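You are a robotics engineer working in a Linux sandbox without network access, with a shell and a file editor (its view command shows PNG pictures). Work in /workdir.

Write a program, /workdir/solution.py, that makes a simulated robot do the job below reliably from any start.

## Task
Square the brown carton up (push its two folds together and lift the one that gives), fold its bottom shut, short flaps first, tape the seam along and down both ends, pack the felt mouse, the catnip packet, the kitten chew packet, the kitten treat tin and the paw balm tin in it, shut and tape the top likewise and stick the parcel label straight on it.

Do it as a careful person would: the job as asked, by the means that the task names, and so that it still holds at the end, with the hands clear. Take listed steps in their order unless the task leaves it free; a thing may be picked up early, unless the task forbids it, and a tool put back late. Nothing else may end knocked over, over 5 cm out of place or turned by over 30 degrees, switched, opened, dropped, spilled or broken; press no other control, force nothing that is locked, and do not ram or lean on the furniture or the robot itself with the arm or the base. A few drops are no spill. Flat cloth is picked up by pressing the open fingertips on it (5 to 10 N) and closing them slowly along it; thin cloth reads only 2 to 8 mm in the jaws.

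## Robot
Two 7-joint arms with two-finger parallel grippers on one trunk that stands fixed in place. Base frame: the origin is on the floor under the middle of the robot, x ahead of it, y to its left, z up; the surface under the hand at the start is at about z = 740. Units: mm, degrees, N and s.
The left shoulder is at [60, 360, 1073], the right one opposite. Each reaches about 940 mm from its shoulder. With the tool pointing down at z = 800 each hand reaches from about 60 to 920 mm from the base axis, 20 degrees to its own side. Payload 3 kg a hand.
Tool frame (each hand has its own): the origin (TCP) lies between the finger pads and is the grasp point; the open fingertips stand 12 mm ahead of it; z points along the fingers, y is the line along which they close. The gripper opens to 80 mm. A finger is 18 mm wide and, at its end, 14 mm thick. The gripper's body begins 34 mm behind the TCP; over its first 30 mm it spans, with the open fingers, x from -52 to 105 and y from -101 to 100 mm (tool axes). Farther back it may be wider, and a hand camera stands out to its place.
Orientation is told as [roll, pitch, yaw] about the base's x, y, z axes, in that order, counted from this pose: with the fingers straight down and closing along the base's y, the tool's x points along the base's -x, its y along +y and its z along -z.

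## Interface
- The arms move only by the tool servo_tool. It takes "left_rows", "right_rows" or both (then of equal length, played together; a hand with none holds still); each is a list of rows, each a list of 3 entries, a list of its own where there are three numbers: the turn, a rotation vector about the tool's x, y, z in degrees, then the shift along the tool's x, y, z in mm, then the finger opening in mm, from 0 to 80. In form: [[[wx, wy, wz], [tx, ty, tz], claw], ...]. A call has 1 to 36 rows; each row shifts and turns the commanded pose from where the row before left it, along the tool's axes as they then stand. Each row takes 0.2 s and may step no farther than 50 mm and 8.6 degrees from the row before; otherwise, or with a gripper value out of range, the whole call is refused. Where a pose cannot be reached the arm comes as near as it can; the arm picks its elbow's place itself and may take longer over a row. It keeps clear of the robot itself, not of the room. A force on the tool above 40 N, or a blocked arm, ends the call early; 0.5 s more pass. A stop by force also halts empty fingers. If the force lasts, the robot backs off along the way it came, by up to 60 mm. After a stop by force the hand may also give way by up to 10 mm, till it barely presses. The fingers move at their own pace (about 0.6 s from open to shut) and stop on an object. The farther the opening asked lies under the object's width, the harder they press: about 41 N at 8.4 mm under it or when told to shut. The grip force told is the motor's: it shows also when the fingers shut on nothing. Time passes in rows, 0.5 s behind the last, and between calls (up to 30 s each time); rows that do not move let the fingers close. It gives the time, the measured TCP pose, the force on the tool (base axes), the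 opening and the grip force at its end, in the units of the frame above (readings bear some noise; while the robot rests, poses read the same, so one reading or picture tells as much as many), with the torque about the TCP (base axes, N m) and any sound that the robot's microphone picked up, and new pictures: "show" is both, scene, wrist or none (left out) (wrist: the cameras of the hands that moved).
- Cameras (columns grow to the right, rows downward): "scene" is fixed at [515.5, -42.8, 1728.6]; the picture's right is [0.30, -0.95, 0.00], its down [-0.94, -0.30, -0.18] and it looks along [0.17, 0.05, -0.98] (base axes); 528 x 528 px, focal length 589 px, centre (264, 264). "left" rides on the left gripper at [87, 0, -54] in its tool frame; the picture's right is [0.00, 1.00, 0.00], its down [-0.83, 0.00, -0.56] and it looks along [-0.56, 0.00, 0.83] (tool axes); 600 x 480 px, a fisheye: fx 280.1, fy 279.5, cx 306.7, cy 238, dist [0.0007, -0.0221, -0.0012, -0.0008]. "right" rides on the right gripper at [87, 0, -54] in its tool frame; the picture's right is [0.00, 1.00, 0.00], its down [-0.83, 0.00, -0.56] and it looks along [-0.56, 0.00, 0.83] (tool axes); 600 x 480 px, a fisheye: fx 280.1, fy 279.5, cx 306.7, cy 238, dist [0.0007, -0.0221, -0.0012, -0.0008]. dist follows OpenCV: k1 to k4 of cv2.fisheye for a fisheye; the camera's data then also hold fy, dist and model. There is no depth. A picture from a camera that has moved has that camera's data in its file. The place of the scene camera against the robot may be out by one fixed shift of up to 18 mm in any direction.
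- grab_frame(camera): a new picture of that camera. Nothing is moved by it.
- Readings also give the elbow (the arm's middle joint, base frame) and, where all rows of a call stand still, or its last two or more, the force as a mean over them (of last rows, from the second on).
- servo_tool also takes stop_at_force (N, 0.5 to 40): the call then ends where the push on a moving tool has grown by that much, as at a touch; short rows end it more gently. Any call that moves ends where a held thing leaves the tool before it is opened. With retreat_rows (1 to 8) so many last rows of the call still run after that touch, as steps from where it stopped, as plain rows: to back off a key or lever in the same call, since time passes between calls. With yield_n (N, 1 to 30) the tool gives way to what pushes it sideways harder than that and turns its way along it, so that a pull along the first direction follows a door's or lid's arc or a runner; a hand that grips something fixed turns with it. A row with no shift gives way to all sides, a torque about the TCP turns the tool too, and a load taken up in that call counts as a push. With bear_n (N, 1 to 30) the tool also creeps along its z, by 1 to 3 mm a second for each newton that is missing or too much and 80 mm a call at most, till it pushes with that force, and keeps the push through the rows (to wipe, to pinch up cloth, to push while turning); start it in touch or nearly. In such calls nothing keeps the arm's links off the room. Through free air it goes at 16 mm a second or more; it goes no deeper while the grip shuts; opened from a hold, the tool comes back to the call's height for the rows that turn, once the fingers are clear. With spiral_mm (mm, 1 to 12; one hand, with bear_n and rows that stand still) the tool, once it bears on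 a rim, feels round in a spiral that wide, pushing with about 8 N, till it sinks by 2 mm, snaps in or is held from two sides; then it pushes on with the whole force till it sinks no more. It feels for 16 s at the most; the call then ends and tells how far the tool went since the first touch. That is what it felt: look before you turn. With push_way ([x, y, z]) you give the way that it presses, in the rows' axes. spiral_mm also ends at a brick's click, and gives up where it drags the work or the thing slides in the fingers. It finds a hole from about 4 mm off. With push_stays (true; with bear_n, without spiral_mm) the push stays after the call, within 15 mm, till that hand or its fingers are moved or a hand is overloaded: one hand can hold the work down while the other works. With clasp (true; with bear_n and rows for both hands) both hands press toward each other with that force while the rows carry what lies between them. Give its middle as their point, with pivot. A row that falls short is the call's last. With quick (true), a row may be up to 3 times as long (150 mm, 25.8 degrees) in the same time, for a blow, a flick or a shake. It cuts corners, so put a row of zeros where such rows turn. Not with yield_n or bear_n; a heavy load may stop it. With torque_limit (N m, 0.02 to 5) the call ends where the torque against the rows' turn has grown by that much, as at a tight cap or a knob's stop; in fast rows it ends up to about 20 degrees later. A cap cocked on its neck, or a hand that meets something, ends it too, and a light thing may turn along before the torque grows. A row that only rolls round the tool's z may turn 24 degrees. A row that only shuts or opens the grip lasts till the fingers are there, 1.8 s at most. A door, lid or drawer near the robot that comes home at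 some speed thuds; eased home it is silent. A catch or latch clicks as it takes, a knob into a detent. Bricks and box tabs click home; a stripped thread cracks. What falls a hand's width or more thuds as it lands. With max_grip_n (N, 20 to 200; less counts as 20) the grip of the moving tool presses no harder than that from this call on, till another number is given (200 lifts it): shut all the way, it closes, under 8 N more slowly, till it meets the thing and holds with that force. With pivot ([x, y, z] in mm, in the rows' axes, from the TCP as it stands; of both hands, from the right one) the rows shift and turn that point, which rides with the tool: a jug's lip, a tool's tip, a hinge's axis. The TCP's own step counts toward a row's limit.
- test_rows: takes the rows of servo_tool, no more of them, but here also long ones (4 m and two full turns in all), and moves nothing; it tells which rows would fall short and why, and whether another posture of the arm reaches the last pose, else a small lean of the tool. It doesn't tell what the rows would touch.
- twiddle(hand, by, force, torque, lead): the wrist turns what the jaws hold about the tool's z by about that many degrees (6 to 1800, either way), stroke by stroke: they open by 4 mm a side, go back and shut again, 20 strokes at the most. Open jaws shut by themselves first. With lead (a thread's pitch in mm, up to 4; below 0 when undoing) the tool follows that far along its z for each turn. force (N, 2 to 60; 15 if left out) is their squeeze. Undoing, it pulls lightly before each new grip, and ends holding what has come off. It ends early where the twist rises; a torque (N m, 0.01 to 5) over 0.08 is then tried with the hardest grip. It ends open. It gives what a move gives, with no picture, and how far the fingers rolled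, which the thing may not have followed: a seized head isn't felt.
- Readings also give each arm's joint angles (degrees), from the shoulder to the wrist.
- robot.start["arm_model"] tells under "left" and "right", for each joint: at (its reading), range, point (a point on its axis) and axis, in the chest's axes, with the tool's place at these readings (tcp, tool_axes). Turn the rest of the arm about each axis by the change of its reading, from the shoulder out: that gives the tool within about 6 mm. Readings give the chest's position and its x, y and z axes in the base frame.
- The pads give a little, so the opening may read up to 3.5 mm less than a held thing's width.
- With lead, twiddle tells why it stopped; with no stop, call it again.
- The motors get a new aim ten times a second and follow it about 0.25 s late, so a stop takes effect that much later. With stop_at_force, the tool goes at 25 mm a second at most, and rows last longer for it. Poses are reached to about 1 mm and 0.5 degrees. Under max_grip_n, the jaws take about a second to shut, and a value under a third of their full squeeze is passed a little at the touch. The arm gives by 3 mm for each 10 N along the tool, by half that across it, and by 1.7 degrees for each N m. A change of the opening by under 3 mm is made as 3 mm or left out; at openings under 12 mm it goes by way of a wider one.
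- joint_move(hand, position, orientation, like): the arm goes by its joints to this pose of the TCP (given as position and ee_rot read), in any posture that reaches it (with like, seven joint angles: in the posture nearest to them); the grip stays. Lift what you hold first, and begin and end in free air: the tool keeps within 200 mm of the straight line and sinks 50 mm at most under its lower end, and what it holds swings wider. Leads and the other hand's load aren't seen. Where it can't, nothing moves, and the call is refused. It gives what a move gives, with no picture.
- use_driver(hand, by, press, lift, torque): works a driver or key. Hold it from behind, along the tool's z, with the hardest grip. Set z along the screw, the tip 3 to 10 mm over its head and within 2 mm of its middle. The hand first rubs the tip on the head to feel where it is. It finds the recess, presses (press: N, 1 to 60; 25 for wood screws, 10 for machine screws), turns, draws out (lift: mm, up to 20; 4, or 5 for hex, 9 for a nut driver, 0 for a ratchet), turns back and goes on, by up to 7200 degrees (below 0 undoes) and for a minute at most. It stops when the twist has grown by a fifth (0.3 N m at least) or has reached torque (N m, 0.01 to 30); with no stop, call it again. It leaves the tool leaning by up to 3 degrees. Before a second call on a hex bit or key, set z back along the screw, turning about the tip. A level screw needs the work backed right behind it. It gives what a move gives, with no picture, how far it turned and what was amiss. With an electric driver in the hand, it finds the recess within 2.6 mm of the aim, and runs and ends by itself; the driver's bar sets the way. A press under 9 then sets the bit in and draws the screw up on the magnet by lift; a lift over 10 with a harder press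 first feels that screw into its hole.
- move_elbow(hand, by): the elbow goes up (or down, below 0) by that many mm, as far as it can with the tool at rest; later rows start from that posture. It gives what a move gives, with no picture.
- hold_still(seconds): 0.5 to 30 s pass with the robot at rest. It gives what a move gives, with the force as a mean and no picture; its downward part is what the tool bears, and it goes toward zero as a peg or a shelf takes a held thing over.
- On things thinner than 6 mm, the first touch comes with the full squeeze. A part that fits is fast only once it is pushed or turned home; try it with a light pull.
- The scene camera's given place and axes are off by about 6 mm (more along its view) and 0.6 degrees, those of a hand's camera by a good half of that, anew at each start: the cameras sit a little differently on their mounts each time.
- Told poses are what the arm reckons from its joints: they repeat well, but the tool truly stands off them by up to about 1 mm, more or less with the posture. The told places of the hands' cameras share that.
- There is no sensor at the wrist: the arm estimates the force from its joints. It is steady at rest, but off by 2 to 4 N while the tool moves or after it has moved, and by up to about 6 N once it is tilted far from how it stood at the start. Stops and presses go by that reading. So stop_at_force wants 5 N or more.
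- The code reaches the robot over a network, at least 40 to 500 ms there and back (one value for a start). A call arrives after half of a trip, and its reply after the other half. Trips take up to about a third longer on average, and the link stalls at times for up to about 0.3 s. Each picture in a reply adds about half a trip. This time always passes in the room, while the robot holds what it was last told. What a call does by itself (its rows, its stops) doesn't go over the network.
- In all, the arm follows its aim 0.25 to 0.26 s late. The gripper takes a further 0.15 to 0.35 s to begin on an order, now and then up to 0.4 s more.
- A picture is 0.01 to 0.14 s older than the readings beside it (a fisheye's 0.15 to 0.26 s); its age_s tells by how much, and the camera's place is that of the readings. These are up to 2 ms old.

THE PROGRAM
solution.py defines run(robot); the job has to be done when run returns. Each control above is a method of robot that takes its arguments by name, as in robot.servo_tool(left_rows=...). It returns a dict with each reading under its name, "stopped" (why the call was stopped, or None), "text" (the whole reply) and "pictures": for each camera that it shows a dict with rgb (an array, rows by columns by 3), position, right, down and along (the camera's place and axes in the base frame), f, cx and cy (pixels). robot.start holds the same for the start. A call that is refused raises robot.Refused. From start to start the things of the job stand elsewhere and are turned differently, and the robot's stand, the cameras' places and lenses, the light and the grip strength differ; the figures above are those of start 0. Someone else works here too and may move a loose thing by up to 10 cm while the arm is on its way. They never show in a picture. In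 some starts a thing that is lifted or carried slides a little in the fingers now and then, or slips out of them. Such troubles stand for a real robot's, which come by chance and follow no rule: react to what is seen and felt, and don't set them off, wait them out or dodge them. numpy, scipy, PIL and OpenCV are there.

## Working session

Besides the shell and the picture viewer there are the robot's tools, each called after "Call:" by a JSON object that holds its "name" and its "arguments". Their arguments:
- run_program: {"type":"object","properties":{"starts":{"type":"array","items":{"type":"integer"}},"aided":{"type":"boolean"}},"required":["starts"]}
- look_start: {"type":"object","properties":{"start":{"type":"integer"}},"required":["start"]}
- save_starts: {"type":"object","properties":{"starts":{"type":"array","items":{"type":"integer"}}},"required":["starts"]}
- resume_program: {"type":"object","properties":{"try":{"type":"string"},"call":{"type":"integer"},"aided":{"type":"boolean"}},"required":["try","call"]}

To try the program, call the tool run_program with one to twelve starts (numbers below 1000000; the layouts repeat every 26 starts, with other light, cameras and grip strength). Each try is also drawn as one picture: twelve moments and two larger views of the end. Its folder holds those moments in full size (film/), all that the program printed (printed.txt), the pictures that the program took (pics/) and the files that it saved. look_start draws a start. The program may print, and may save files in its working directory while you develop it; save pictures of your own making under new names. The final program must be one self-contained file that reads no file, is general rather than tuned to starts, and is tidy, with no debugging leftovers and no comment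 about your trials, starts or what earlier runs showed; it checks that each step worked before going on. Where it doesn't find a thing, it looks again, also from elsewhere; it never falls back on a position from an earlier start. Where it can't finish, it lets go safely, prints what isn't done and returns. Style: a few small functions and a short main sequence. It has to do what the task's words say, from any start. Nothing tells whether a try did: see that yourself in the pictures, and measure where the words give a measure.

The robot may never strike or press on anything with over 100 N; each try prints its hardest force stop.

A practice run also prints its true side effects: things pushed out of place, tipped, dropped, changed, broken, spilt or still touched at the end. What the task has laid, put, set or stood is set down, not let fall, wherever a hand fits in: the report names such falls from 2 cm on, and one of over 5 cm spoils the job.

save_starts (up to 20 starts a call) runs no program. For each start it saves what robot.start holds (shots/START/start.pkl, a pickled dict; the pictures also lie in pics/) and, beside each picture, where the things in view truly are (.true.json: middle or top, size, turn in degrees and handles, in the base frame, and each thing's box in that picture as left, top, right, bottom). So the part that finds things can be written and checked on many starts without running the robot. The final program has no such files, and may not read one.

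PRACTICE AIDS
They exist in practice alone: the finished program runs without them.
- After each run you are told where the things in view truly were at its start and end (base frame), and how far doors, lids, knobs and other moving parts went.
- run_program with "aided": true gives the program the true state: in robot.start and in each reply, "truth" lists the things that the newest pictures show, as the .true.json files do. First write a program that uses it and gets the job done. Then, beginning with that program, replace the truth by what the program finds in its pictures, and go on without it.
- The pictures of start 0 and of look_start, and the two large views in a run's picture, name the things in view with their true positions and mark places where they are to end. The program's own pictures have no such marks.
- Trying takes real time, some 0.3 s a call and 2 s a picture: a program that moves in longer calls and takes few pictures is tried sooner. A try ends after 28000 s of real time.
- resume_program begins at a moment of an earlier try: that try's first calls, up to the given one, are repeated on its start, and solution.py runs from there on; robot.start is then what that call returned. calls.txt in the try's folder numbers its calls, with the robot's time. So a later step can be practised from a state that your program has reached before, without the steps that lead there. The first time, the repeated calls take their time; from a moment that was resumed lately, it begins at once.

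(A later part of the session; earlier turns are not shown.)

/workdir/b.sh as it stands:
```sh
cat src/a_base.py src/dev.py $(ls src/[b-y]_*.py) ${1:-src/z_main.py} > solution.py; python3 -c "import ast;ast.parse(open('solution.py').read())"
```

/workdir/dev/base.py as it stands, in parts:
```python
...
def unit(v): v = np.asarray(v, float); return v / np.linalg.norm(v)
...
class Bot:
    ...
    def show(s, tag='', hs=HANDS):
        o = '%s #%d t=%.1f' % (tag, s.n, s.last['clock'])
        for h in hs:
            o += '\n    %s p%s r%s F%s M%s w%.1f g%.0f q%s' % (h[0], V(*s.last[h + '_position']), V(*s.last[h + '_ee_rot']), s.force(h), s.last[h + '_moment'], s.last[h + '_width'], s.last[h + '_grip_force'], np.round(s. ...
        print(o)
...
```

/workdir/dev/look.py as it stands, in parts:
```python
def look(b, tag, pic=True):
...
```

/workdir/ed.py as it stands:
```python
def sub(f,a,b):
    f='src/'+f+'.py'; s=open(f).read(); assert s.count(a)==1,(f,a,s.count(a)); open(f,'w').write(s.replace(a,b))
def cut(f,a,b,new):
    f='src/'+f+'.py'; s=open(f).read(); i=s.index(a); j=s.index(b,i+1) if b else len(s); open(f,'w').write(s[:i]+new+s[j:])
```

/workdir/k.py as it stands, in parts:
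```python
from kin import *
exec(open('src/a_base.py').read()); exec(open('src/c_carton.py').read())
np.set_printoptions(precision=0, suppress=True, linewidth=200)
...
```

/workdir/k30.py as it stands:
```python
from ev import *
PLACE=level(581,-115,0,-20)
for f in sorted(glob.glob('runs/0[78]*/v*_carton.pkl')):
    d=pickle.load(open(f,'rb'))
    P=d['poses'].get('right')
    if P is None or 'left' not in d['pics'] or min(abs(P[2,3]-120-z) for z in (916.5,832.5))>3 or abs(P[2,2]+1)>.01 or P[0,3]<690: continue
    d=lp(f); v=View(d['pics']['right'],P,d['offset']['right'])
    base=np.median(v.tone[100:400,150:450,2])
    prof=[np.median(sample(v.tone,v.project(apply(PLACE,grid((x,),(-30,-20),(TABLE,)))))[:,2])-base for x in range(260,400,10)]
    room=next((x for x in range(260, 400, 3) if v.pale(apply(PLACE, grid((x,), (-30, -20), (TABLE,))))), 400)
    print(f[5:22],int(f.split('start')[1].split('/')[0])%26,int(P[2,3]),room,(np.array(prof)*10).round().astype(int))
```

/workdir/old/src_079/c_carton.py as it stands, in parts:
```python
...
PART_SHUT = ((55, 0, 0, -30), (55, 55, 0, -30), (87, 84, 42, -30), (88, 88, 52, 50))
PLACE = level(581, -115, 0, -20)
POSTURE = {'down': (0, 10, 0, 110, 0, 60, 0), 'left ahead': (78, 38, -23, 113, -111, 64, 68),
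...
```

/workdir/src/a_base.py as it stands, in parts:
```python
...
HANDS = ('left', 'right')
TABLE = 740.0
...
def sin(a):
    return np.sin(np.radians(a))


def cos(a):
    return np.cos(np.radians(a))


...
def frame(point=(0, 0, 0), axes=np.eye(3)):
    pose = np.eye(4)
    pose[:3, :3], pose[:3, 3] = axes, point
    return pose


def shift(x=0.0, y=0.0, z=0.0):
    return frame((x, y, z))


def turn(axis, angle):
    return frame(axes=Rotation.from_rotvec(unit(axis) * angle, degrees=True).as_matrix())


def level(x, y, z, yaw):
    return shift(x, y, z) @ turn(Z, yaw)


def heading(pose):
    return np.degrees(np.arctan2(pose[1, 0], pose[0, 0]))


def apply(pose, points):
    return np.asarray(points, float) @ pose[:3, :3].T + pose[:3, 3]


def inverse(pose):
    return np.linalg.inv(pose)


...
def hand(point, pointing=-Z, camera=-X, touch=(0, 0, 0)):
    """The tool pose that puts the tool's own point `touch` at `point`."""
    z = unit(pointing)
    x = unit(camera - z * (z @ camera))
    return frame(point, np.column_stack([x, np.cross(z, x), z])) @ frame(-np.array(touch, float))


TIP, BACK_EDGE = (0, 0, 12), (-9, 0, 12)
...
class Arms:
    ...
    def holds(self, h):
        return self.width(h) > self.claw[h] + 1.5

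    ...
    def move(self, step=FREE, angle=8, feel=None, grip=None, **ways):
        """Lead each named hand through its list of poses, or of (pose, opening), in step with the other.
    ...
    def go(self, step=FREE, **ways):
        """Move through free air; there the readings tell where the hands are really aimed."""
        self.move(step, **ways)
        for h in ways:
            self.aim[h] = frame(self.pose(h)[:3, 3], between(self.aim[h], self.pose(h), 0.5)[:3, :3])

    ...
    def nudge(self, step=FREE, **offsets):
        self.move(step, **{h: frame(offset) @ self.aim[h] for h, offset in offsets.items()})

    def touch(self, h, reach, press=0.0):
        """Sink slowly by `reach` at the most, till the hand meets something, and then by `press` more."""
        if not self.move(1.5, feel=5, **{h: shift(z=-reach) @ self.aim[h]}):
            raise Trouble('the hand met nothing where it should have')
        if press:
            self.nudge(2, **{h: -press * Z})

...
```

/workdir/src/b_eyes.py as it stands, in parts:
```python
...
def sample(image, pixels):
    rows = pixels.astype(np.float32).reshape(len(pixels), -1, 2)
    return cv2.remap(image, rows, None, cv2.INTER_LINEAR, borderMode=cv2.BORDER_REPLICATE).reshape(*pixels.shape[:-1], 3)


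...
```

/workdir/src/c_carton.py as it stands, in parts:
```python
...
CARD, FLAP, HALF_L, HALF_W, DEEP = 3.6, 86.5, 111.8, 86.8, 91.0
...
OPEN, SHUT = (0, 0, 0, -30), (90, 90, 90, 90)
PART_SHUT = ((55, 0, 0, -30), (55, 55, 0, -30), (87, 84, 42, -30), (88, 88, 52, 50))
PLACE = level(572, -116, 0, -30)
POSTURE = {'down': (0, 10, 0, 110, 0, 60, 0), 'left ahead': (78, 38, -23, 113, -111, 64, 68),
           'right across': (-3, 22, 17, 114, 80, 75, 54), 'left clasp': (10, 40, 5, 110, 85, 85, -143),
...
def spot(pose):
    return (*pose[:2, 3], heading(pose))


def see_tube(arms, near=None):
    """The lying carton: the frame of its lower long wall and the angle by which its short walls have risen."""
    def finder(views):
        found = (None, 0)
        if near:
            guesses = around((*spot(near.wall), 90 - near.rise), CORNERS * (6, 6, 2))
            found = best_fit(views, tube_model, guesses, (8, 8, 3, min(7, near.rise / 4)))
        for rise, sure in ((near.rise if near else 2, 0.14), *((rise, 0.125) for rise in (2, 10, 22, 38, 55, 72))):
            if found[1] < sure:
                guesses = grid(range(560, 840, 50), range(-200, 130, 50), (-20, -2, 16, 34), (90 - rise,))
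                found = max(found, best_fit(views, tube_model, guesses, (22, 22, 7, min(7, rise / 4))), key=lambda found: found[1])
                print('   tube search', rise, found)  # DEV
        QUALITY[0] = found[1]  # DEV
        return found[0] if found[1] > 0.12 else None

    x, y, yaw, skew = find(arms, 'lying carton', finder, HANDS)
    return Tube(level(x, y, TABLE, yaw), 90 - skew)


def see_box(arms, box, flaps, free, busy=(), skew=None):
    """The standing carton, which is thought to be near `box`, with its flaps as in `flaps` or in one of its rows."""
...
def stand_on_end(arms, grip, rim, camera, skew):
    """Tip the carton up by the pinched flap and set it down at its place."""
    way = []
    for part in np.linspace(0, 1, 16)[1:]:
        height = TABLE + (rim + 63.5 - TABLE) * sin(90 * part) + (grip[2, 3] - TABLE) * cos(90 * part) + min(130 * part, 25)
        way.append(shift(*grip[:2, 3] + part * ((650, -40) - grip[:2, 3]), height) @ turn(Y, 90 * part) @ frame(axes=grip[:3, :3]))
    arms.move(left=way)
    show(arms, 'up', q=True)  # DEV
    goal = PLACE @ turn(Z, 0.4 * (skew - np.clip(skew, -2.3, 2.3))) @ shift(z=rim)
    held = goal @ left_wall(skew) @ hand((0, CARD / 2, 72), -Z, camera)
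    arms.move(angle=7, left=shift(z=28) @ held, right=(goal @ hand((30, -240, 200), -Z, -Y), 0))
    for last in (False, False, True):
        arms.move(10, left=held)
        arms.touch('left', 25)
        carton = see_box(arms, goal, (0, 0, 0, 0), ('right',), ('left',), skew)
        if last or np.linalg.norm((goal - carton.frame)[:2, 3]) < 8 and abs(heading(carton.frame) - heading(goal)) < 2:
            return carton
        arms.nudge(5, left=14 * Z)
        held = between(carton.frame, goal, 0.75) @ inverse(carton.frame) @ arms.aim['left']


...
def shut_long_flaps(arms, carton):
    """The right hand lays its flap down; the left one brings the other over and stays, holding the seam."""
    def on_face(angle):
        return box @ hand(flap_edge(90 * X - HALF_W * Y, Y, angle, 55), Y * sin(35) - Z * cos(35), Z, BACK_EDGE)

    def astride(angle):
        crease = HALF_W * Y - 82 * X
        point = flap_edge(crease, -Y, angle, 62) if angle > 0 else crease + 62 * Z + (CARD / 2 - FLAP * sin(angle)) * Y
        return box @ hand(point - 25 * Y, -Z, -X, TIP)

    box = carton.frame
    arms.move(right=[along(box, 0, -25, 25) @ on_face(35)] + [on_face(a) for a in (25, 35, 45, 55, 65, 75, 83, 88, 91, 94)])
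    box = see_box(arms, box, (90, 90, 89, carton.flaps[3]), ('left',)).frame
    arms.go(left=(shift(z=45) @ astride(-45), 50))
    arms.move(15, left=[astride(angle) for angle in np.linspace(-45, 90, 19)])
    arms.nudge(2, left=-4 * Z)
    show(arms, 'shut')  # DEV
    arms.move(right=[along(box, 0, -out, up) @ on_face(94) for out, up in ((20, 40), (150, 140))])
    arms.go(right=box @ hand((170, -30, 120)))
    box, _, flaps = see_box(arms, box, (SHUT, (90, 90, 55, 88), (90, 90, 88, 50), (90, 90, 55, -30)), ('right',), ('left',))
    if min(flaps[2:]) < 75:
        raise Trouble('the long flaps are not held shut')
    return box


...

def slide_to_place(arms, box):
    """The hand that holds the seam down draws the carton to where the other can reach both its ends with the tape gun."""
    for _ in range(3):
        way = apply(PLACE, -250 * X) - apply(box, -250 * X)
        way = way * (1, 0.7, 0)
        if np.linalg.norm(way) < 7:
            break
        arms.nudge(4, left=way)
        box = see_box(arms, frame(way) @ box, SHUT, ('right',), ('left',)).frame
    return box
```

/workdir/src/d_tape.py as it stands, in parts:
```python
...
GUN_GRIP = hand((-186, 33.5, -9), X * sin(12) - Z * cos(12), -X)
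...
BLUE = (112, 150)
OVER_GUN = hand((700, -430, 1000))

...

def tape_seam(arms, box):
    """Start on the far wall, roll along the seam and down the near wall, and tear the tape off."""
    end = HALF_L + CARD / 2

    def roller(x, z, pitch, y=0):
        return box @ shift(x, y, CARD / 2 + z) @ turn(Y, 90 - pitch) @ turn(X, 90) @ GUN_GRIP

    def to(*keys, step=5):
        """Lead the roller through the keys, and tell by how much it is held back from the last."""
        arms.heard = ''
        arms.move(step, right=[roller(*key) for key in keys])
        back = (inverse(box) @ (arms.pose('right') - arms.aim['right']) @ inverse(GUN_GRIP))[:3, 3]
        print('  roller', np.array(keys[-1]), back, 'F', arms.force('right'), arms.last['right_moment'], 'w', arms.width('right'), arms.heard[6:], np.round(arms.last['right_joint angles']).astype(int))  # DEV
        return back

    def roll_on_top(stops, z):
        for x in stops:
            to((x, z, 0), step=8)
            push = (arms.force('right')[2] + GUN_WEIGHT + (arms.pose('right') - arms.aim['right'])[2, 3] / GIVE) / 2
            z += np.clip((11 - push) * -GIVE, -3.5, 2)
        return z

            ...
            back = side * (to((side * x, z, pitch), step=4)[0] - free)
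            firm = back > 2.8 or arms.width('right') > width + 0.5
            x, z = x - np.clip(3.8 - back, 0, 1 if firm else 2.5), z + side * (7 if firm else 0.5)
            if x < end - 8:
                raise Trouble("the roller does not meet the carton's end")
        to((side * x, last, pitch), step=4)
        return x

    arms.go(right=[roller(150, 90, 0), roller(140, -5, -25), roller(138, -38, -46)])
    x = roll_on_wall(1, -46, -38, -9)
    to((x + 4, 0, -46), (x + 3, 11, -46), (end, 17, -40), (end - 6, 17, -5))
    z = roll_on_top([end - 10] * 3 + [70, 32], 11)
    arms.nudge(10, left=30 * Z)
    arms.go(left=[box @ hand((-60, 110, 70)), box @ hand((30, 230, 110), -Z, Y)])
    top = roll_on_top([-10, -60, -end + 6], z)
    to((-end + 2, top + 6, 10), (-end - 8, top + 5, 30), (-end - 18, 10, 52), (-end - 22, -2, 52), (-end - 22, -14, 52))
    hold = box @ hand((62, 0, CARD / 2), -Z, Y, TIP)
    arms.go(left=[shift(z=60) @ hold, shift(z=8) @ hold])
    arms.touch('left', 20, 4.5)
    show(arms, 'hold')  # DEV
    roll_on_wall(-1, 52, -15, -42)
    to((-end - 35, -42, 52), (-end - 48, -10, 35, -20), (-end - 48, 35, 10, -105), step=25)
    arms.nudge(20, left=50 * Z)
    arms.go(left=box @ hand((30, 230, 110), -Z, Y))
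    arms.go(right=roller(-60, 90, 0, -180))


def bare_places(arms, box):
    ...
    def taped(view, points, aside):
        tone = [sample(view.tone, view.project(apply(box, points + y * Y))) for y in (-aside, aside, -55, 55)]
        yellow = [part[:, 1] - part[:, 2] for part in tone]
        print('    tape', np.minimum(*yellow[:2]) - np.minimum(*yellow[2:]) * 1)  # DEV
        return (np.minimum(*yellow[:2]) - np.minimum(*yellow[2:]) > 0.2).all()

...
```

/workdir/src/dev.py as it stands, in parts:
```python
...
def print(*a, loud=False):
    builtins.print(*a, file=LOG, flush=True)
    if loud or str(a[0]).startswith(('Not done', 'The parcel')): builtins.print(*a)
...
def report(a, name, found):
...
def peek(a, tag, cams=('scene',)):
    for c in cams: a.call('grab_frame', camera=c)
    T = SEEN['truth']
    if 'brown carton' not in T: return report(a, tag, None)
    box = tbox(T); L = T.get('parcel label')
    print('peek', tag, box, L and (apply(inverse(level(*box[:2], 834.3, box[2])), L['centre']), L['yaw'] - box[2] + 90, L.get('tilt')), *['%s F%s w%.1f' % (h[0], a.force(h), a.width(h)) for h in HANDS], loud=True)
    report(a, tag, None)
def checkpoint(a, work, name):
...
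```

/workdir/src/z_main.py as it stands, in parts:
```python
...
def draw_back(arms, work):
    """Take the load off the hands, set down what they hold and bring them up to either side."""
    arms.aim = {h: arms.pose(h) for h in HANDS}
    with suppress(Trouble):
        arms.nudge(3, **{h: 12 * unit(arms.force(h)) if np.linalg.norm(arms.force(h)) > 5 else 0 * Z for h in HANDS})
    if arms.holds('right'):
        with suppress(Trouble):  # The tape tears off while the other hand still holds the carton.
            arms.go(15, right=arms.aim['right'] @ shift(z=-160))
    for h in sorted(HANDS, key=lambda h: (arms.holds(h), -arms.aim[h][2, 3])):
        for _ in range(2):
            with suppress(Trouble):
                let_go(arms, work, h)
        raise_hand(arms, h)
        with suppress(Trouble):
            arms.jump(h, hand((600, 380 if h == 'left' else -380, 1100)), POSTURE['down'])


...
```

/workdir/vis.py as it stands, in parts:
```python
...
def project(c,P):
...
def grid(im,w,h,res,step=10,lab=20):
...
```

```bash
cd /workdir && sed -n '/FAILED/,$p' runs/083_start51/log.txt | cut -c1-260 | head -40; tail -22 runs/083_start51/calls.txt | cut -c1-250; echo; grep -A12 FAILED runs/083_start50/log.txt | cut -c1-200 | head -30
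```

```text
FAILED #118 t=251 a pose was out of reach | move:148 < to:899 < tape_seam:931 < shut_and_tape:968
end #118 t=251 l[ 710.6   79.9 1026.1] F[0.9 1.5 1.4] w50 q[ 16  31   9  81  -5  68 -90] r[ 360.3    8.4 1074.8] F[ 3.5 -1.9 -6. ] w22 q[-14 -66  75 161 163  49  22]
SEE 17 #121 t=251 failed None q0.00 err  
While trying to shut and tape its bottom: a pose was out of reach.
   #123 tight right [ 44 -52   7 174 164  25 -32] draw_back
   #123 NOTE right hand out of reach, approached as far as the arm can: row 8 (row 8: joint 4, 5 at its end (1 is at the shoulder); short by 5.0 mm and 0.0 degrees)
   #123 NOTE heard: snap
gun away #126 t=260 r[ 301.6  -84.5 1084.9] F[ 2.4 -1.4 -6.2] w22 q[ 44 -52   7 174 164  25 -32]
gun over #127 t=264 r[ 614.2 -460.4 1049. ] F[ 1.3  1.  -6.6] w22 q[ 20  -2 -30 127   2  43 -14]
STEP #133 t=277 shut and tape its bottom
SEE 18 #135 t=280 carton [588.4 -96.2 -26.7   1.6  86.3  88.3  87.6  88.2] q0.16 err [11.  19.5  0.3  0. ] bb90 fb90 lb90 lt0 rb90 
SEE 19 #138 t=288 carton [ 578.5 -114.9  -26.4    1.6   85.2   89.    83.9   81. ] q0.19 err [1.1 0.8 0.6 0. ] bb90 fb90 lb90 rb90 rt0 
SEE 20 #142 t=297 carton [ 577.7 -116.2  -26.6    1.9   85.3   88.5   79.5   80.5] q0.16 err [ 0.3 -0.5  0.4  0.4] bb90 bt1 fb90 lb90 rb90 
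SEE 21 #145 t=305 carton [ 580.  -114.   -26.4    2.2   87.8   90.8   86.9   85.7] q0.16 err [2.  1.  0.6 0.3] bb90 fb90 ft1 lb90 rb90 rt0 
shut #148 t=313 l[506.3 -77.7 930.7] F[-1.7  1.8 11.4] w50 r[ 643.5 -183.6  933.6] F[ 1.7 -1.1  5.8] w0
SEE 22 #152 t=318 carton [ 579.1 -114.6  -26.2    2.9   88.1   85.3   88.    90.1] q0.15 err [1.1 1.5 0.8 1. ] bb90 fb90 lb90 lt0 rb90 
SEE 23 #155 t=321 carton [ 581.8 -107.3  -26.2    2.9   90.    90.    90.    90.8] q0.14 err [1.8 1.8 0.8 0.9] bb90 fb90 lb90 lt0 rb90 
SEE 24 #157 t=323 tape gun [ 799.1 -484.6    2. ] q0.34 err  
SEE 25 #159 t=325 tape gun [ 800.5 -482.8    3.1] q0.33 err [-0.6  1. ] 
  roller [131.6 -38.  -46. ] [-0.2 -0.5 -0.5] F [ 4.7 -1.7 -4.2] [-0.11, -0.09, 0.32] w 22.1  [-16  52  20  75  78  65 104]
  roller [131.6 -38.  -46. ] [-0.4 -0.8 -0.5] F [ 4.7 -1.4 -4.3] [-0.11, -0.1, 0.32] w 22.1  [-16  52  20  75  78  65 104]
  roller [129.1 -37.5 -46. ] [-0.5 -0.3  0.1] F [ 4.5 -0.9 -4.8] [0.05, -0.18, 0.25] w 22.1  [-16  51  20  76  78  65 103]
  roller [126.6 -37.  -46. ] [-0.3 -0.2 -0.7] F [ 3.7 -1.3 -5.5] [0.11, -0.2, 0.19] w 22.1  [-16  50  20  77  79  65 103]
  roller [124.1 -36.5 -46. ] [ 1.5 -0.6 -1.4] F [ 6.9 -3.1 -5.6] [-0.01, -0.47, 0.27] w 22.1  [-16  50  20  78  79  64 102]
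  roller [122. -36. -46.] [ 3.1 -1.  -1.4] F [ 8.6 -3.3 -6.6] [-0.06, -0.62, 0.24] w 22.1  rip [-16  50  20  78  79  64 102]
  roller [121.5 -29.  -46. ] [ 2.8 -1.6 -2.6] F [ 9.  -2.4 -6.4] [-0.24, -0.61, 0.37] w 22.1  rip [-16  49  20  79  79  64 102]
  roller [120.7 -22.  -46. ] [ 3.7 -1.5 -3.1] F [ 6.2 -2.8 -5.4] [-0.28, -0.69, -0.06] w 22.1  [-16  48  20  79  79  64 103]
  roller [120.7 -15.  -46. ] [ 3.5 -1.3 -2.7] F [ 6.6 -3.7 -6.5] [-0.21, -0.78, 0.23] w 22.1  [-16  47  20  79  79  64 103]
  roller [120.5  -9.  -46. ] [ 3.3 -1.1 -2.9] F [ 5.9 -3.3 -7. ] [-0.06, -0.6, 0.12] w 22.1  rip [-16  47  20  79  79  64 104]
  roller [107.6  17.   -5. ] [-0.6 -0.2 -0.2] F [ 2.6 -1.  -5.7] [0.1, -0.02, 0.2] w 22.1  rip [-18  16  26 110  93  53  61]
  roller [103.6  11.    0. ] [ 1.2 -0.1  2.4] F [ 5.6 -1.8  2. ] [0.09, 0.1, 0.48] w 22.1  [-18  13  27 114  96  52  55]
  roller [103.6   9.6   0. ] [ 1.  -0.2  3.8] F [ 5.4 -2.1  3. ] [0.16, 0.11, 0.46] w 22.1  [-18  13  27 114  96  52  55]
  roller [103.6   9.1   0. ] [ 1.1 -0.2  4.3] F [ 5.4 -2.6  4.8] [0.14, 0.17, 0.47] w 22.1  [-18  13  27 114  96  52  55]
  roller [70.   9.1  0. ] [ 1.3 -1.2  4.5] F [ 5.4 -1.3  5.3] [0.19, 0.34, 0.37] w 22.1  rip [-18   8  28 119  99  52  53]
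  roller [32.   9.2  0. ] [ 0.9 -1.5  4.4] F [ 5.3 -1.6  6.7] [0.03, 0.42, 0.33] w 22.1  rip [-17   3  29 125 104  52  52]
  roller [-10.    9.4   0. ] [ 0.6 -2.   3.9] F [ 4.2 -3.6  5.8] [0.12, 0.31, 0.27] w 22.1  rip, rip [-15  -3  30 132 108  52  50]
  roller [-60.    9.3   0. ] [ 1.3 -1.9  4.1] F [ 3.7 -2.2  5.8] [0.02, 0.3, 0.27] w 22.1  rip [-13 -10  31 138 113  52  50]
  roller [-107.6    9.3    0. ] [-0.6 -1.1  3.9] F [ 2.7 -0.2  4.7] [0.25, 0.41, 0.17] w 22.1  rip [-12 -17  34 144 119  52  50]
   #188 tight right [ -6 -42  58 159 159  44   3] tape_seam
   #189 NOTE right hand out of reach, approached as far as the arm can: row 5 (row 5: joint 5 at its end (1 is at the shoulder); short by 4.0 mm and 1.0 degrees)
182 363.0 s servo_tool
183 364.2 s servo_tool
184 368.0 s servo_tool
185 369.7 s servo_tool
186 371.7 s servo_tool
187 373.5 s servo_tool
188 381.3 s servo_tool
189 382.9 s servo_tool
190 382.9 s grab_frame
191 383.1 s grab_frame
192 383.2 s grab_frame
193 384.8 s servo_tool
194 387.4 s servo_tool
195 388.8 s servo_tool
196 391.6 s joint_move
197 392.5 s servo_tool
198 395.2 s servo_tool
199 396.0 s servo_tool
200 397.2 s servo_tool
201 398.0 s servo_tool
202 398.8 s servo_tool
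203 399.9 s servo_tool

FAILED #114 t=250 a pose was out of reach | move:148 < to:899 < tape_seam:931 < shut_and_tape:968
end #114 t=250 l[ 713.9   62.7 1025.4] F[ 0.  -0.1 -0.5] w50 q[ 17  34  10  77  -6  70 -92] r[ 359.5   12.7 1077.3] F[-1.8  1.1 -2.3] w22 q[-17 -99  89 162 164  52  57]
SEE 16 #117 t=250 failed None q0.00 err  
While trying to shut and tape its bottom: a pose was out of reach.
   #119 tight right [ 26 -62  41 174 164  24  -1] draw_back
   #119 NOTE right hand out of reach, approached as far as the arm can: row 9 (row 9: joint 4, 5 at its end (1 is at the shoulder); short by 15.0 mm and 0.0 degrees)
   #119 NOTE heard: snap
gun away #122 t=259 r[ 286.5  -74.6 1096.2] F[-1.4  1.2 -2.1] w22 q[ 26 -62  41 174 164  24  -1]
gun over #123 t=263 r[ 652.3 -471.9 1048.8] F[ 0.1  1.2 -2.5] w22 q[  8   5 -20 119   6  44 -14]
STEP #129 t=277 shut and tape its bottom
SEE 17 #131 t=281 carton [ 574.4 -122.9  -28.9    2.    87.8   88.2   84.2   86. ] q0.17 err [ 0.9 -1.8  0.1 -0.7] bb90 fb90 ft0 lb90 lt0 rb90 
SEE 18 #134 t=288 carton [ 572.4 -118.8  -28.5    1.6   82.6   87.5   83.4   80.7] q0.18 err [-1.   2.3  0.5 -1.1] bb90 fb90 ft0 lb90 rb90 rt0 
SEE 19 #138 t=296 carton [ 571.7 -121.8  -29.5    1.5   84.4   87.    81.8   78.7] q0.18 err [-1.8 -0.8 -0.5 -1.1] bb90 bt0 fb90 lb90 lt0 rb90 
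--
FAILED #182 t=380 a pose was out of reach | move:148 < to:899 < tape_seam:931 < shut_and_tape:968
end #182 t=380 l[ 712.2   65.9 1026. ] F[ 1.5 -0.2  0.2] w50 q[ 12  34  17  78 -10  70 -90] r[ 363.5    5.7 1076.4] F[-0.5  2.4 -1.7] w22 q[-17 -80  82 162 164  50  39]
SEE 24 #185 t=380 failed None q0.00 err  
While trying to shut and tape its bottom: a pose was out of reach.
   #187 tight right [ 31 -57  29 174 164  25 -11] draw_back
   #187 NOTE right hand out of reach, approached as far as the arm can: row 8 (row 8: joint 4, 5 at its end (1 is at the shoulder); short by 5.0 mm and 0.0 degrees)
   #187 NOTE heard: snap
gun away #190 t=389 r[ 295.6  -79.3 1094. ] F[ 0.3  1.9 -3.6] w22 q[ 31 -57  29 174 164  25 -11]
gun over #191 t=393 r[ 652.  -471.9 1051.3] F[ 0.5  1.3 -3. ] w22 q[  9   5 -21 119   5  44 -14]
STEP #197 t=407 shut and tape its bottom
SEE 25 #199 t=410 carton [ 574.7 -122.2  -29.3    2.2   88.4   89.3   85.3   85.2] q0.17 err [ 0.8 -0.5 -0.3  0. ] bb90 fb90 ft0 lb90 lt0 rb90 
SEE 26 #202 t=418 carton [ 573.7 -119.4  -28.5    1.4   88.    88.3   83.2   79.7] q0.22 err [-0.2  2.3  0.5 -0.8] bb90 fb90 ft0 lb90 rb90 rt0 
SEE 27 #206 t=426 carton [ 573.2 -120.5  -29.3    1.8   88.3   88.3   81.6   80.4] q0.19 err [-0.7  1.2 -0.3 -0.4] bb90 bt0 fb90 lb90 lt0 rb90 
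--
FAILED #250 t=510 a pose was out of reach | move:148 < to:899 < tape_seam:931 < shut_and_tape:968
end #250 t=510 l[ 714.3   64.9 1025.7] F[-1.1  0.  -1.5] w50 q[ 10  35  20  77 -12  70 -89] r[ 363.7    6.5 1077.9] F[-0.1  2.2 -1.8] w22 q[-16 -78  81 161 164  49  36]
```

```bash
cd /workdir && tail -22 runs/083_start51/log.txt | cut -c1-260; grep -n "FAILED" -A8 runs/083_start29/log.txt | grep -v "SEE\|roller" | cut -c1-220 | tail -32
```

```text
  roller [32.   9.2  0. ] [ 0.9 -1.5  4.4] F [ 5.3 -1.6  6.7] [0.03, 0.42, 0.33] w 22.1  rip [-17   3  29 125 104  52  52]
  roller [-10.    9.4   0. ] [ 0.6 -2.   3.9] F [ 4.2 -3.6  5.8] [0.12, 0.31, 0.27] w 22.1  rip, rip [-15  -3  30 132 108  52  50]
  roller [-60.    9.3   0. ] [ 1.3 -1.9  4.1] F [ 3.7 -2.2  5.8] [0.02, 0.3, 0.27] w 22.1  rip [-13 -10  31 138 113  52  50]
  roller [-107.6    9.3    0. ] [-0.6 -1.1  3.9] F [ 2.7 -0.2  4.7] [0.25, 0.41, 0.17] w 22.1  rip [-12 -17  34 144 119  52  50]
   #188 tight right [ -6 -42  58 159 159  44   3] tape_seam
   #189 NOTE right hand out of reach, approached as far as the arm can: row 5 (row 5: joint 5 at its end (1 is at the shoulder); short by 4.0 mm and 1.0 degrees)
FAILED #189 t=383 a pose was out of reach | move:148 < to:899 < tape_seam:931 < shut_and_tape:968
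end #189 t=383 l[ 710.4   85.4 1025.9] F[-0.8  1.1  2.3] w50 q[ 11  31  15  82  -9  68 -88] r[ 360.1   10.4 1072.5] F[ 3.9 -1.4 -4.7] w22 q[-14 -64  75 161 164  49  20]
SEE 26 #192 t=383 failed None q0.00 err  
While trying to shut and tape its bottom: a pose was out of reach.
   #194 tight right [ 48 -52   1 174 164  24 -36] draw_back
   #194 NOTE right hand out of reach, approached as far as the arm can: row 9 (row 9: joint 4, 5 at its end (1 is at the shoulder); short by 16.0 mm and 0.0 degrees)
   #194 NOTE heard: snap
gun away #197 t=392 r[ 301.4  -84.9 1084.7] F[ 4.4 -0.9 -6.4] w22 q[ 48 -52   1 174 164  24 -36]
   #198 tight right [  86  -52  -68  136  164  -33 -120] put_gun_back
   #198 NOTE right hand out of reach, approached as far as the arm can: row 7 (row 7: joint 5, 6 at its end (1 is at the shoulder); short by 10.0 mm and 2.0 degrees)
   #199 tight right [  86  -52  -68  136  164  -33 -120] put_gun_back
   #199 NOTE right hand out of reach, approached as far as the arm can: row 1 (row 1: joint 5, 6 at its end (1 is at the shoulder); short by 15.0 mm and 0.0 degrees)
gun away #200 t=397 r[ 431.3 -239.5 1078.4] F[ 3.5 -0.6 -5.7] w22 q[  85  -52  -67  136  164  -33 -119]
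   #201 NOTE right hand out of reach, approached as far as the arm can: row 1 (row 1: joint 5, 6 at its end (1 is at the shoulder); short by 33.0 mm and 7.0 degrees)
   #202 NOTE right hand out of reach, approached as far as the arm can: row 1 (row 1: joint 5, 6 at its end (1 is at the shoulder); short by 11.0 mm and 1.0 degrees)
Not done: shut and tape its bottom, lay it over, stand it upright, pack the felt mouse, pack the catnip packet, pack the kitten chew packet, pack the kitten treat tin, pack the paw balm tin, shut and tape its top, stick the label on.
60-gun away #130 t=291 r[ 299.5  -81.7 1088. ] F[ 2.1 -1.1 -5.3] w22 q[ 30 -56  29 174 164  25 -12]
61-gun over #131 t=296 r[ 622.3 -413.9 1050.3] F[ 1.4  0.6 -5.1] w22 q[  8  -1 -14 126   4  43 -19]
62-STEP #137 t=309 shut and tape its bottom
--
94:FAILED #194 t=420 a pose was out of reach | move:148 < to:899 < tape_seam:931 < shut_and_tape:968
95-end #194 t=420 l[ 713.9   71.4 1026. ] F[0.8 0.  0.7] w50 q[ 12  33  16  79 -10  69 -90] r[ 364.     8.9 1077.4] F[ 2.  -0.5 -4.8] w22 q[-17 -76  80 161 163  49  34]
97-While trying to shut and tape its bottom: a pose was out of reach.
98-   #199 tight right [ 35 -55  21 174 163  24 -18] draw_back
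99-   #199 NOTE right hand out of reach, approached as far as the arm can: row 9 (row 9: joint 4, 5 at its end (1 is at the shoulder); short by 15.0 mm and 0.0 degrees)
100-   #199 NOTE heard: snap
101-gun away #202 t=431 r[ 298.9  -83.2 1089.9] F[ 2.7 -0.6 -5.1] w22 q[ 35 -55  22 174 164  24 -18]
102-gun over #203 t=434 r[ 622.9 -414.2 1051.3] F[ 1.   0.9 -6.4] w22 q[ 14  -1 -20 126   3  43 -18]
--
133:FAILED #262 t=557 a pose was out of reach | move:148 < to:899 < tape_seam:931 < shut_and_tape:968
134-end #262 t=557 l[ 716.5   63.6 1025.8] F[0.  0.1 1.2] w50 q[ 10  35  20  76 -12  70 -90] r[ 371.     5.2 1077.5] F[ 2.9 -0.8 -5.4] w22 q[-18 -74  79 160 164  49  34]
136-While trying to shut and tape its bottom: a pose was out of reach.
137-   #267 NOTE right hand out of reach, approached as far as the arm can: row 9 (row 9: joint 4, 5 at its end (1 is at the shoulder); short by 13.0 mm and 0.0 degrees)
138-   #267 NOTE heard: snap
139-gun away #270 t=567 r[ 302.5  -87.4 1091.5] F[ 3.6  0.  -5.7] w22 q[ 35 -55  21 174 164  24 -17]
140-gun over #271 t=571 r[ 625.7 -412.7 1051.6] F[ 0.8  0.8 -4.7] w22 q[ 13  -1 -19 126   3  43 -19]
141-STEP #277 t=584 shut and tape its bottom
--
148:FAILED #296 t=627 the long flaps are not held shut | shut_long_flaps:803 < shut_flaps:823 < shut_and_tape:965
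149-end #296 t=627 l[508.7 -80.6 930.8] F[-2.7  2.2 11.4] w50 q[ 32  24  14 109  -8  48  20] r[ 713.4 -230.4 1035.8] F[1.3 0.2 0.4] w0 q[ 0 23 14 93 -6 64 44]
151-While trying to shut and tape its bottom: the long flaps are not held shut.
152-STEP #305 t=641 shut and tape its bottom
154-   #309 tight right [  2   7  21 109  -3  64 112] travel
--
164:FAILED #337 t=704 stopped in row 3 (right hand): the held thing left the tool; the commanded pose is now the | move:148 < nudge:166 < take_gun:870 < shut_and_tape:967
165-end #337 t=704 l[502.9 -77.6 931.2] F[-0.8  0.8  1.1] w50 q[ 32  22  14 111  -7  47  20] r[ 626.8 -414.7  895.5] F[ 1.7  0.8 -0.6] w0 q[-22  16  16 132   0  22 -19]
167-While trying to shut and tape its bottom: stopped in row 3 (right hand): the held thing left the tool; the commanded pose is now the measured one.
168-Not done: shut and tape its bottom, lay it over, stand it upright, pack the felt mouse, pack the catnip packet, pack the kitten chew packet, pack the kitten treat tin, pack the paw balm tin, shut and tape its top, st
```

```bash
cd /workdir && cp -r src old/src_083 && sed -i 's/prof=\[.*/tint=lambda t:t[...,2]-t[...,0]; base=np.median(tint(v.tone[100:400,150:450])); T=lambda x:np.max(tint(sample(v.tone,v.project(apply(PLACE,(x,-25,TABLE))+grid((0,),(0,8,16,24),(0,))))))-base; prof=[T(x) for x in range(260,400,10)]/; s/room=next.*/room=next((x for x in range(260,400,3) if T(x)>.25),400)/' k30.py && python3 k30.py | awk '!seen[$2" "$3]++' | sort -k2,2n | cut -c1-110
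```

```text
070_start104/v013 0 1036 344 [-1  0 -1 -1  0  0  0 -1  0  5  5  5  5  5]
071_start104/v012 0 1037 344 [-1  0 -1 -1  0  0  0 -1  2  5  5  5  5  5]
071_start28/v012_ 2 1037 365 [-1  0  0  0  0  0  0 -1 -1 -1  0  5  4  5]
071_start28/v039_ 2 953 368 [-1  0 -1  0  0  0  0 -1 -1 -1  0  5  5  4]
077_start29/v013_ 3 1036 400 [ 0  0  0 -1  0  0  0 -1 -1 -1  0  0 -1 -1]
079_start29/v047_ 3 953 400 [-1  0  0  0  1  0  0 -1 -1 -1  0  0 -1 -1]
079_start29/v048_ 3 952 400 [ 0  0  0  0  1  1  0 -1 -1 -1  0  0 -1 -1]
083_start29/v014_ 3 1037 400 [ 0  0  0  0  1  0  0 -1 -1 -1  0  0 -1  0]
083_start29/v039_ 3 1035 400 [ 0  0  0  0  1  0  0 -1  0 -1  0  0 -1 -1]
070_start30/v013_ 4 1037 380 [-1  0 -1  0  0  0  0 -1 -1  0 -1  0  3  5]
071_start30/v013_ 4 1038 380 [-1  0 -1  0  0  0  0 -1 -1 -1 -1  0  4  5]
071_start30/v042_ 4 952 380 [-1  0 -1  0  0  0  0 -1 -1 -1 -1  0  3  5]
071_start31/v012_ 5 1036 400 [ 0  0  0  0  0  0  0  0  0  0  0  0  0 -1]
076_start31/v014_ 5 1037 400 [ 0  0  0  0  1  0  0  0  0  0  0  0  0 -1]
079_start31/v048_ 5 952 400 [ 0  0  0  0  1  0  0  0  0  0  0  0  0 -1]
076_start32/v014_ 6 1037 400 [ 0  0  0  0  0  0  0 -1 -1  0  1  1  1  0]
076_start32/v047_ 6 953 400 [ 0  0  0  0  0  0  0 -1 -1  1  1  1  0  1]
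074_start41/v012_ 15 1037 400 [ 0  0  0  0  0  0  0 -1 -1 -1 -1  0 -1 -1]
074_start41/v038_ 15 952 400 [ 0  0 -1  0  0  0  0 -1 -1 -1 -1  0 -1 -2]
076_start42/v024_ 16 1036 400 [ 0  0  0  0  0  0  0 -1  0  0  0  0 -1 -1]
076_start42/v025_ 16 1037 400 [ 0  0  0  0  1  0  0  0  0  0  0  0  0 -1]
076_start42/v035_ 16 1035 400 [ 0  0  0  0  0  0  0  0  0  0  0  0  0 -1]
077_start43/v013_ 17 1036 400 [ 0  0  0  0  0  0  0 -1  0  0  0  0  0 -1]
077_start43/v047_ 17 953 400 [ 0  0  0  0  0  0  0 -1  0  0  0  0  0 -1]
077_start44/v013_ 18 1036 400 [ 0  0 -1  0  0  0  0  0 -1  0 -1  0  0 -1]
077_start44/v014_ 18 1037 400 [ 0  0  0  0  1  0  0 -1 -1  0  0  0 -1 -1]
079_start44/v050_ 18 952 400 [-1  0 -1  0  0  0  0 -1 -1  0  0  0 -1 -1]
077_start45/v013_ 19 1036 400 [ 0  0  0  0  1  0  0 -1 -1 -1  0  0 -1 -1]
077_start45/v045_ 19 951 400 [-1  0 -1 -1  0  0  0 -1 -1 -1  0  0 -1 -1]
077_start45/v046_ 19 952 400 [-1  0 -1 -1  0  0  0 -1 -1 -1  0  0 -1 -1]
077_start46/v014_ 20 1036 347 [ 0  0  0  0  1  1  0 -1  0  4  3  2  1  0]
077_start47/v013_ 21 1036 400 [ 0  0  0  0  1  0  0 -1 -1 -1  0  0 -1 -1]
077_start48/v013_ 22 1037 389 [ 0  0  0  1  1  0  0  0  0  0  1  0 -1  3]
077_start48/v014_ 22 1036 389 [ 0  0  0  1  1  0  0  0  0  0  1  0 -1  3]
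079_start49/v013_ 23 1037 350 [-1  0 -1  0  0  0  0 -1 -1  4  4  4  4  4]
079_start50/v014_ 24 1036 320 [-1  0 -1 -1  0  0  4  4  4  4  4  4 -5 -2]
079_start50/v046_ 24 953 320 [-1  0 -1 -1  0  0  3  5  3  4  4  4  4 -3]
079_start50/v047_ 24 952 320 [-1  0 -1 -1  0  0  4  5  4  4  4  4  4 -4]
083_start50/v013_ 24 1037 317 [-1  0 -1 -1  0  0  4  4  4  4  4  4 -4 -4]
079_start51/v013_ 25 1037 400 [ 0  0 -1  0  0  0  0 -1 -1  0 -1  0 -1 -1]
```

```bash
cd /workdir && cat > e1.py <<'E'
from ed import *
sub('c_carton','level(572, -116, 0, -30)','level(581, -115, 0, -20)')
sub('c_carton','''def see_tube(arms''','''def is_at(box, goal):
    return np.linalg.norm((goal - box)[:2, 3]) < 8 and abs(heading(goal) - heading(box)) < 2


def see_tube(arms''')
sub('c_carton','''if last or np.linalg.norm((goal - carton.frame)[:2, 3]) < 8 and abs(heading(carton.frame) - heading(goal)) < 2:''','''if last or is_at(carton.frame, goal):''')
cut('c_carton','def slide_to_place',None,'''def taping_place(view, rim):
    """Where the hand with the tape gun has room behind the carton: nearer than usual if the white leaflet leans there."""
    table = np.median(view.tone[100:400, 150:450] @ (-1, 0, 1))
    for back in range(45, 0, -3):
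        foot = apply(PLACE, (388 - 0.36 * (rim - TABLE) - back, -25, TABLE)) + grid((0,), (0, 8, 16, 24), (0,))
        if (sample(view.tone, view.project(foot)) @ (-1, 0, 1)).max() > table + 0.25:
            return PLACE @ shift(-back, 0, rim)
    return PLACE @ shift(z=rim)


def slide_to_place(arms, box):
    """The right hand joins the left on the shut flaps, and together they slide the carton to where it is taped."""
    goal = taping_place(look(arms, 'right'), box[2, 3])
    print('   goal', spot(goal))  # DEV
    for _ in range(2):
        if not is_at(box, goal):
            press = box @ hand((100, 0, CARD / 2), -Z * cos(8) - X * sin(8), -X, BACK_EDGE)
            arms.go(right=[(shift(z=z) @ press, 50) for z in (50, 10)])
            arms.touch('right', 20, 3)
            show(arms, 'both', q=True)  # DEV
            arms.move(4, angle=1, **{h: goal @ inverse(box) @ arms.aim[h] for h in HANDS})
            show(arms, 'slid')  # DEV
            arms.go(right=[shift(z=40) @ arms.aim['right'], goal @ BEYOND_CARTON])
            box = see_box(arms, goal, SHUT, ('right',), ('left',)).frame
    return box


''')
sub('c_carton','arms.go(right=box @ hand((170, -30, 120)))','arms.go(right=box @ BEYOND_CARTON)')
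sub('c_carton','POSTURE = {','BEYOND_CARTON = hand((170, -30, 120))\nPOSTURE = {')
sub('d_tape','roller(140, -5, -25), roller(138, -38, -46)','roller(138, -5, -25), roller(133, -38, -46)')
sub('d_tape','''    z = roll_on_top([end - 10] * 3 + [70, 32], 11)
''','''    z = roll_on_top([end - 10] * 3 + [70], 11)
    to((64, z + 7, 0))
    way = (628 - box[0, 3]) / box[0, 0] * box[:3, 0]
    arms.nudge(4, left=way + 3 * unit(way), right=way)  # The gun can only get at the near end farther off.
    box = frame(way) @ box
    print('   expected', spot(box)); peek(arms, 'shifted', ('left',))  # DEV
    z = roll_on_top([56, 32], z)
''')
sub('d_tape','hand((62, 0, CARD / 2)','hand((25, 0, CARD / 2)')
sub('d_tape','''    arms.go(right=roller(-60, 90, 0, -180))
''','''    arms.go(right=roller(-60, 90, 0, -180))
    return box
''')
sub('d_tape','''and tear the tape off."""''','''and tear the tape off. Gives the carton's new frame."""''')
sub('d_tape','    tape_seam(arms, box)\n','    box = tape_seam(arms, box)\n')
sub('d_tape','OVER_GUN = ','GUN_ASIDE = PLACE @ shift(-20, -200, 1010) @ turn(Y, 90) @ turn(X, 90) @ GUN_GRIP\nOVER_GUN = ')
sub('z_main','''    if arms.holds('right'):
        with suppress(Trouble):  # The tape tears off while the other hand still holds the carton.
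            arms.go(15, right=arms.aim['right'] @ shift(z=-160))
''','''    if arms.holds('right'):  # The tape tears off while the other hand still holds the carton.
        for pose in (arms.aim['right'] @ shift(z=-160), GUN_ASIDE):
            with suppress(Trouble):
                arms.go(15, right=pose)
''')
sub('dev',"for h in HANDS], loud=True)\n    report(a, tag, None)","for h in HANDS], loud=tag == 'labelled')\n    report(a, tag, None)")
E
python3 e1.py && sh b.sh
```

```text
(no output)
```

Call:
{"name": "run_program", "arguments": {"starts": [50,51], "aided": true}}

```text
start 50: the program ran to its end; ended at 292 s after 159 calls; force stops 0; side effects: gift gun is still touched; picture: runs/084_start50/film.png
truly, at the start (base frame, mm): brown carton middle [675.0, -8.0, 742.0], turned -88.0 degrees; felt mouse middle [661.0, 173.0, 762.0], turned 0.0 degrees; brown carton inside top [635.0, -10.0, 828.0], turned -88.0 degrees; catnip packet middle [836.0, 313.0, 766.0], turned -88.0 degrees; kitten chew packet middle [752.0, 315.0, 767.0], turned -93.0 degrees; kitten treat tin middle [836.0, 193.0, 771.0], turned -90.0 degrees; paw balm tin middle [756.0, 215.0, 764.0], turned -90.0 degrees; parcel label middle [583.0, 297.0, 825.0], turned -90.0 degrees; brown carton back bottom flap middle [592.0, -182.0, 752.0], turned to 0.0 degrees (shut 90.0, open 0.0); brown carton right bottom flap middle [597.0, -207.0, 745.0], turned to -0.0 degrees (shut 90.0, open 0.0); brown carton back wall middle [681.0, -178.0, 752.0], turned to 178.0 degrees (shut 90.0, open 0.0); brown carton right wall middle [682.0, -204.0, 745.0], turned to 2.0 degrees (shut 90.0, open 0.0); label feeder middle [609.0, 297.0, 787.0], turned -90.0 degrees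; brown carton front bottom flap middle [586.0, -12.0, 742.0], turned to 0.0 degrees (shut 90.0, open 0.0); brown carton left bottom flap middle [589.0, 13.0, 749.0], turned to 0.0 degrees (shut 90.0, open 0.0); brown carton back top flap middle [770.0, -175.0, 752.0], turned to 0.0 degrees (shut 90.0, open 0.0)
truly, at the end (base frame, mm): brown carton middle [550.0, -199.0, 871.0], turned -20.0 degrees; felt mouse middle [661.0, 173.0, 762.0], turned 0.0 degrees; brown carton inside top [579.0, -117.0, 911.0], turned -20.0 degrees; kitten chew packet middle [752.0, 315.0, 767.0], turned -93.0 degrees; paw balm tin middle [756.0, 215.0, 764.0], turned -90.0 degrees; parcel label middle [583.0, 297.0, 825.0], turned -90.0 degrees; blue tape gun middle [510.0, -278.0, 1162.0], turned -20.0 degrees; brown carton front bottom flap middle [564.0, -158.0, 917.0], turned to 90.0 degrees (shut 90.0, open 0.0); label feeder middle [609.0, 297.0, 787.0], turned -90.0 degrees; brown carton left bottom flap middle [517.0, -96.0, 913.0], turned to 89.8 degrees (shut 90.0, open 0.0); brown carton right bottom flap middle [647.0, -140.0, 913.0], turned to 89.8 degrees (shut 90.0, open 0.0); brown carton back bottom flap middle [600.0, -78.0, 917.0], turned to 90.1 degrees (shut 90.0, open 0.0); brown carton left wall middle [477.0, -80.0, 871.0], turned to 87.7 degrees (shut 90.0, open 0.0); goods board middle [700.0, 255.0, 745.0], turned -90.0 degrees; brown carton right wall middle [688.0, -156.0, 871.0], turned to 87.7 degrees (shut 90.0, open 0.0); brown carton back wall middle [615.0, -38.0, 871.0], turned to 92.3 degrees (shut 90.0, open 0.0)
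truly, parts that move: brown carton back bottom flap turns from 90 (shut) to 0 (open) degrees: 0 at the start, -35.4 to 90.2 on the way, 90.1 at the end; brown carton right bottom flap turns from 90 (shut) to 0 (open) degrees: -0 at the start, -0 to 91.5 on the way, 89.8 at the end; brown carton back wall turns from 90 (shut) to 0 (open) degrees: 178 at the start, 54.9 to 178 on the way, 92.3 at the end; brown carton right wall turns from 90 (shut) to 0 (open) degrees: 2 at the start, 2 to 125.1 on the way, 87.7 at the end; brown carton front bottom flap turns from 90 (shut) to 0 (open) degrees: 0 at the start, -1.5 to 90.2 on the way, 90 at the end; brown carton left bottom flap turns from 90 (shut) to 0 (open) degrees: 0 at the start, 0 to 91.8 on the way, 89.8 at the end; brown carton back top flap turns from 90 (shut) to 0 (open) degrees: 0 at the start, -0.7 to 1.1 on the way, 1 at the end; brown carton left wall turns from 90 (shut) to 0 (open) degrees: 2 at the start, 2 to 125.1 on the way, 87.7 at the end
FAILED #141 t=271 the roller does not meet the carton's end | roll_on_wall:941 < tape_seam:963 < shut_and_tape:996
Not done: shut and tape its bottom, lay it over, stand it upright, pack the felt mouse, pack the catnip packet, pack the kitten chew packet, pack the kitten treat tin, pack the paw balm tin, shut and tape its top, stick the label on.

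start 51: the program ran to its end; ended at 798 s after 440 calls; force stops 0; side effects: gift gun is still touched; picture: runs/084_start51/film.png
truly, at the start (base frame, mm): brown carton middle [636.0, -2.0, 742.0], turned -100.0 degrees; felt mouse middle [661.0, 173.0, 762.0], turned 0.0 degrees; brown carton inside top [597.0, 5.0, 828.0], turned -100.0 degrees; catnip packet middle [836.0, 313.0, 766.0], turned -88.0 degrees; kitten chew packet middle [752.0, 315.0, 767.0], turned -93.0 degrees; kitten treat tin middle [836.0, 193.0, 771.0], turned -90.0 degrees; paw balm tin middle [756.0, 215.0, 764.0], turned -90.0 degrees; parcel label middle [583.0, 297.0, 825.0], turned -90.0 degrees; label feeder middle [609.0, 297.0, 787.0], turned -90.0 degrees; brown carton back wall middle [605.0, -169.0, 752.0], turned to 178.0 degrees (shut 90.0, open 0.0); brown carton back top flap middle [693.0, -185.0, 752.0], turned to 0.0 degrees (shut 90.0, open 0.0); brown carton right wall middle [601.0, -194.0, 745.0], turned to 2.0 degrees (shut 90.0, open 0.0); brown carton right top flap middle [684.0, -209.0, 745.0], turned to -0.0 degrees (shut 90.0, open 0.0); brown carton back bottom flap middle [518.0, -153.0, 752.0], turned to 0.0 degrees (shut 90.0, open 0.0); brown carton right bottom flap middle [517.0, -178.0, 745.0], turned to -0.0 degrees (shut 90.0, open 0.0); brown carton left wall middle [641.0, 23.0, 749.0], turned to 2.0 degrees (shut 90.0, open 0.0)
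truly, at the end (base frame, mm): brown carton middle [560.0, -204.0, 787.0], turned 160.0 degrees; parcel label middle [583.0, 297.0, 825.0], turned -90.0 degrees; blue tape gun middle [509.0, -284.0, 1143.0], turned -26.0 degrees; label feeder middle [609.0, 297.0, 787.0], turned -90.0 degrees; brown carton front top flap middle [575.0, -164.0, 833.0], turned to 90.0 degrees (shut 90.0, open 0.0); goods board middle [700.0, 255.0, 745.0], turned -90.0 degrees; brown carton right top flap middle [522.0, -97.0, 829.0], turned to 89.8 degrees (shut 90.0, open 0.0); brown carton left top flap middle [650.0, -146.0, 829.0], turned to 89.8 degrees (shut 90.0, open 0.0); brown carton back top flap middle [598.0, -79.0, 833.0], turned to 90.0 degrees (shut 90.0, open 0.0); tea towel middle [450.0, 702.0, 882.0], its own corners [[283.0, 815.0, 880.0], [285.0, 811.0, 882.0], [292.0, 812.0, 883.0], [296.0, 812.0, 886.0]], 27% lying open; brown carton right wall middle [481.0, -84.0, 787.0], turned to 87.7 degrees (shut 90.0, open 0.0)
truly, parts that move: brown carton back wall turns from 90 (shut) to 0 (open) degrees: 178 at the start, 55.2 to 178 on the way, 92.3 at the end; brown carton back top flap turns from 90 (shut) to 0 (open) degrees: 0 at the start, -35.1 to 90.2 on the way, 90 at the end; brown carton right wall turns from 90 (shut) to 0 (open) degrees: 2 at the start, 2 to 124.8 on the way, 87.7 at the end; brown carton right top flap turns from 90 (shut) to 0 (open) degrees: -0 at the start, -1.1 to 91.2 on the way, 89.8 at the end; brown carton back bottom flap turns from 90 (shut) to 0 (open) degrees: 0 at the start, -34.6 to 90.3 on the way, 90 at the end; brown carton right bottom flap turns from 90 (shut) to 0 (open) degrees: -0 at the start, -0 to 91.5 on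 the way, 89.7 at the end; brown carton left wall turns from 90 (shut) to 0 (open) degrees: 2 at the start, 2 to 124.8 on the way, 87.7 at the end; brown carton left bottom flap turns from 90 (shut) to 0 (open) degrees: 0 at the start, 0 to 91.5 on the way, 89.7 at the end
FAILED #422 t=777 the roller does not meet the carton's end | roll_on_wall:941 < tape_seam:963 < shut_and_tape:996
Not done: shut and tape its top, stick the label on.
```

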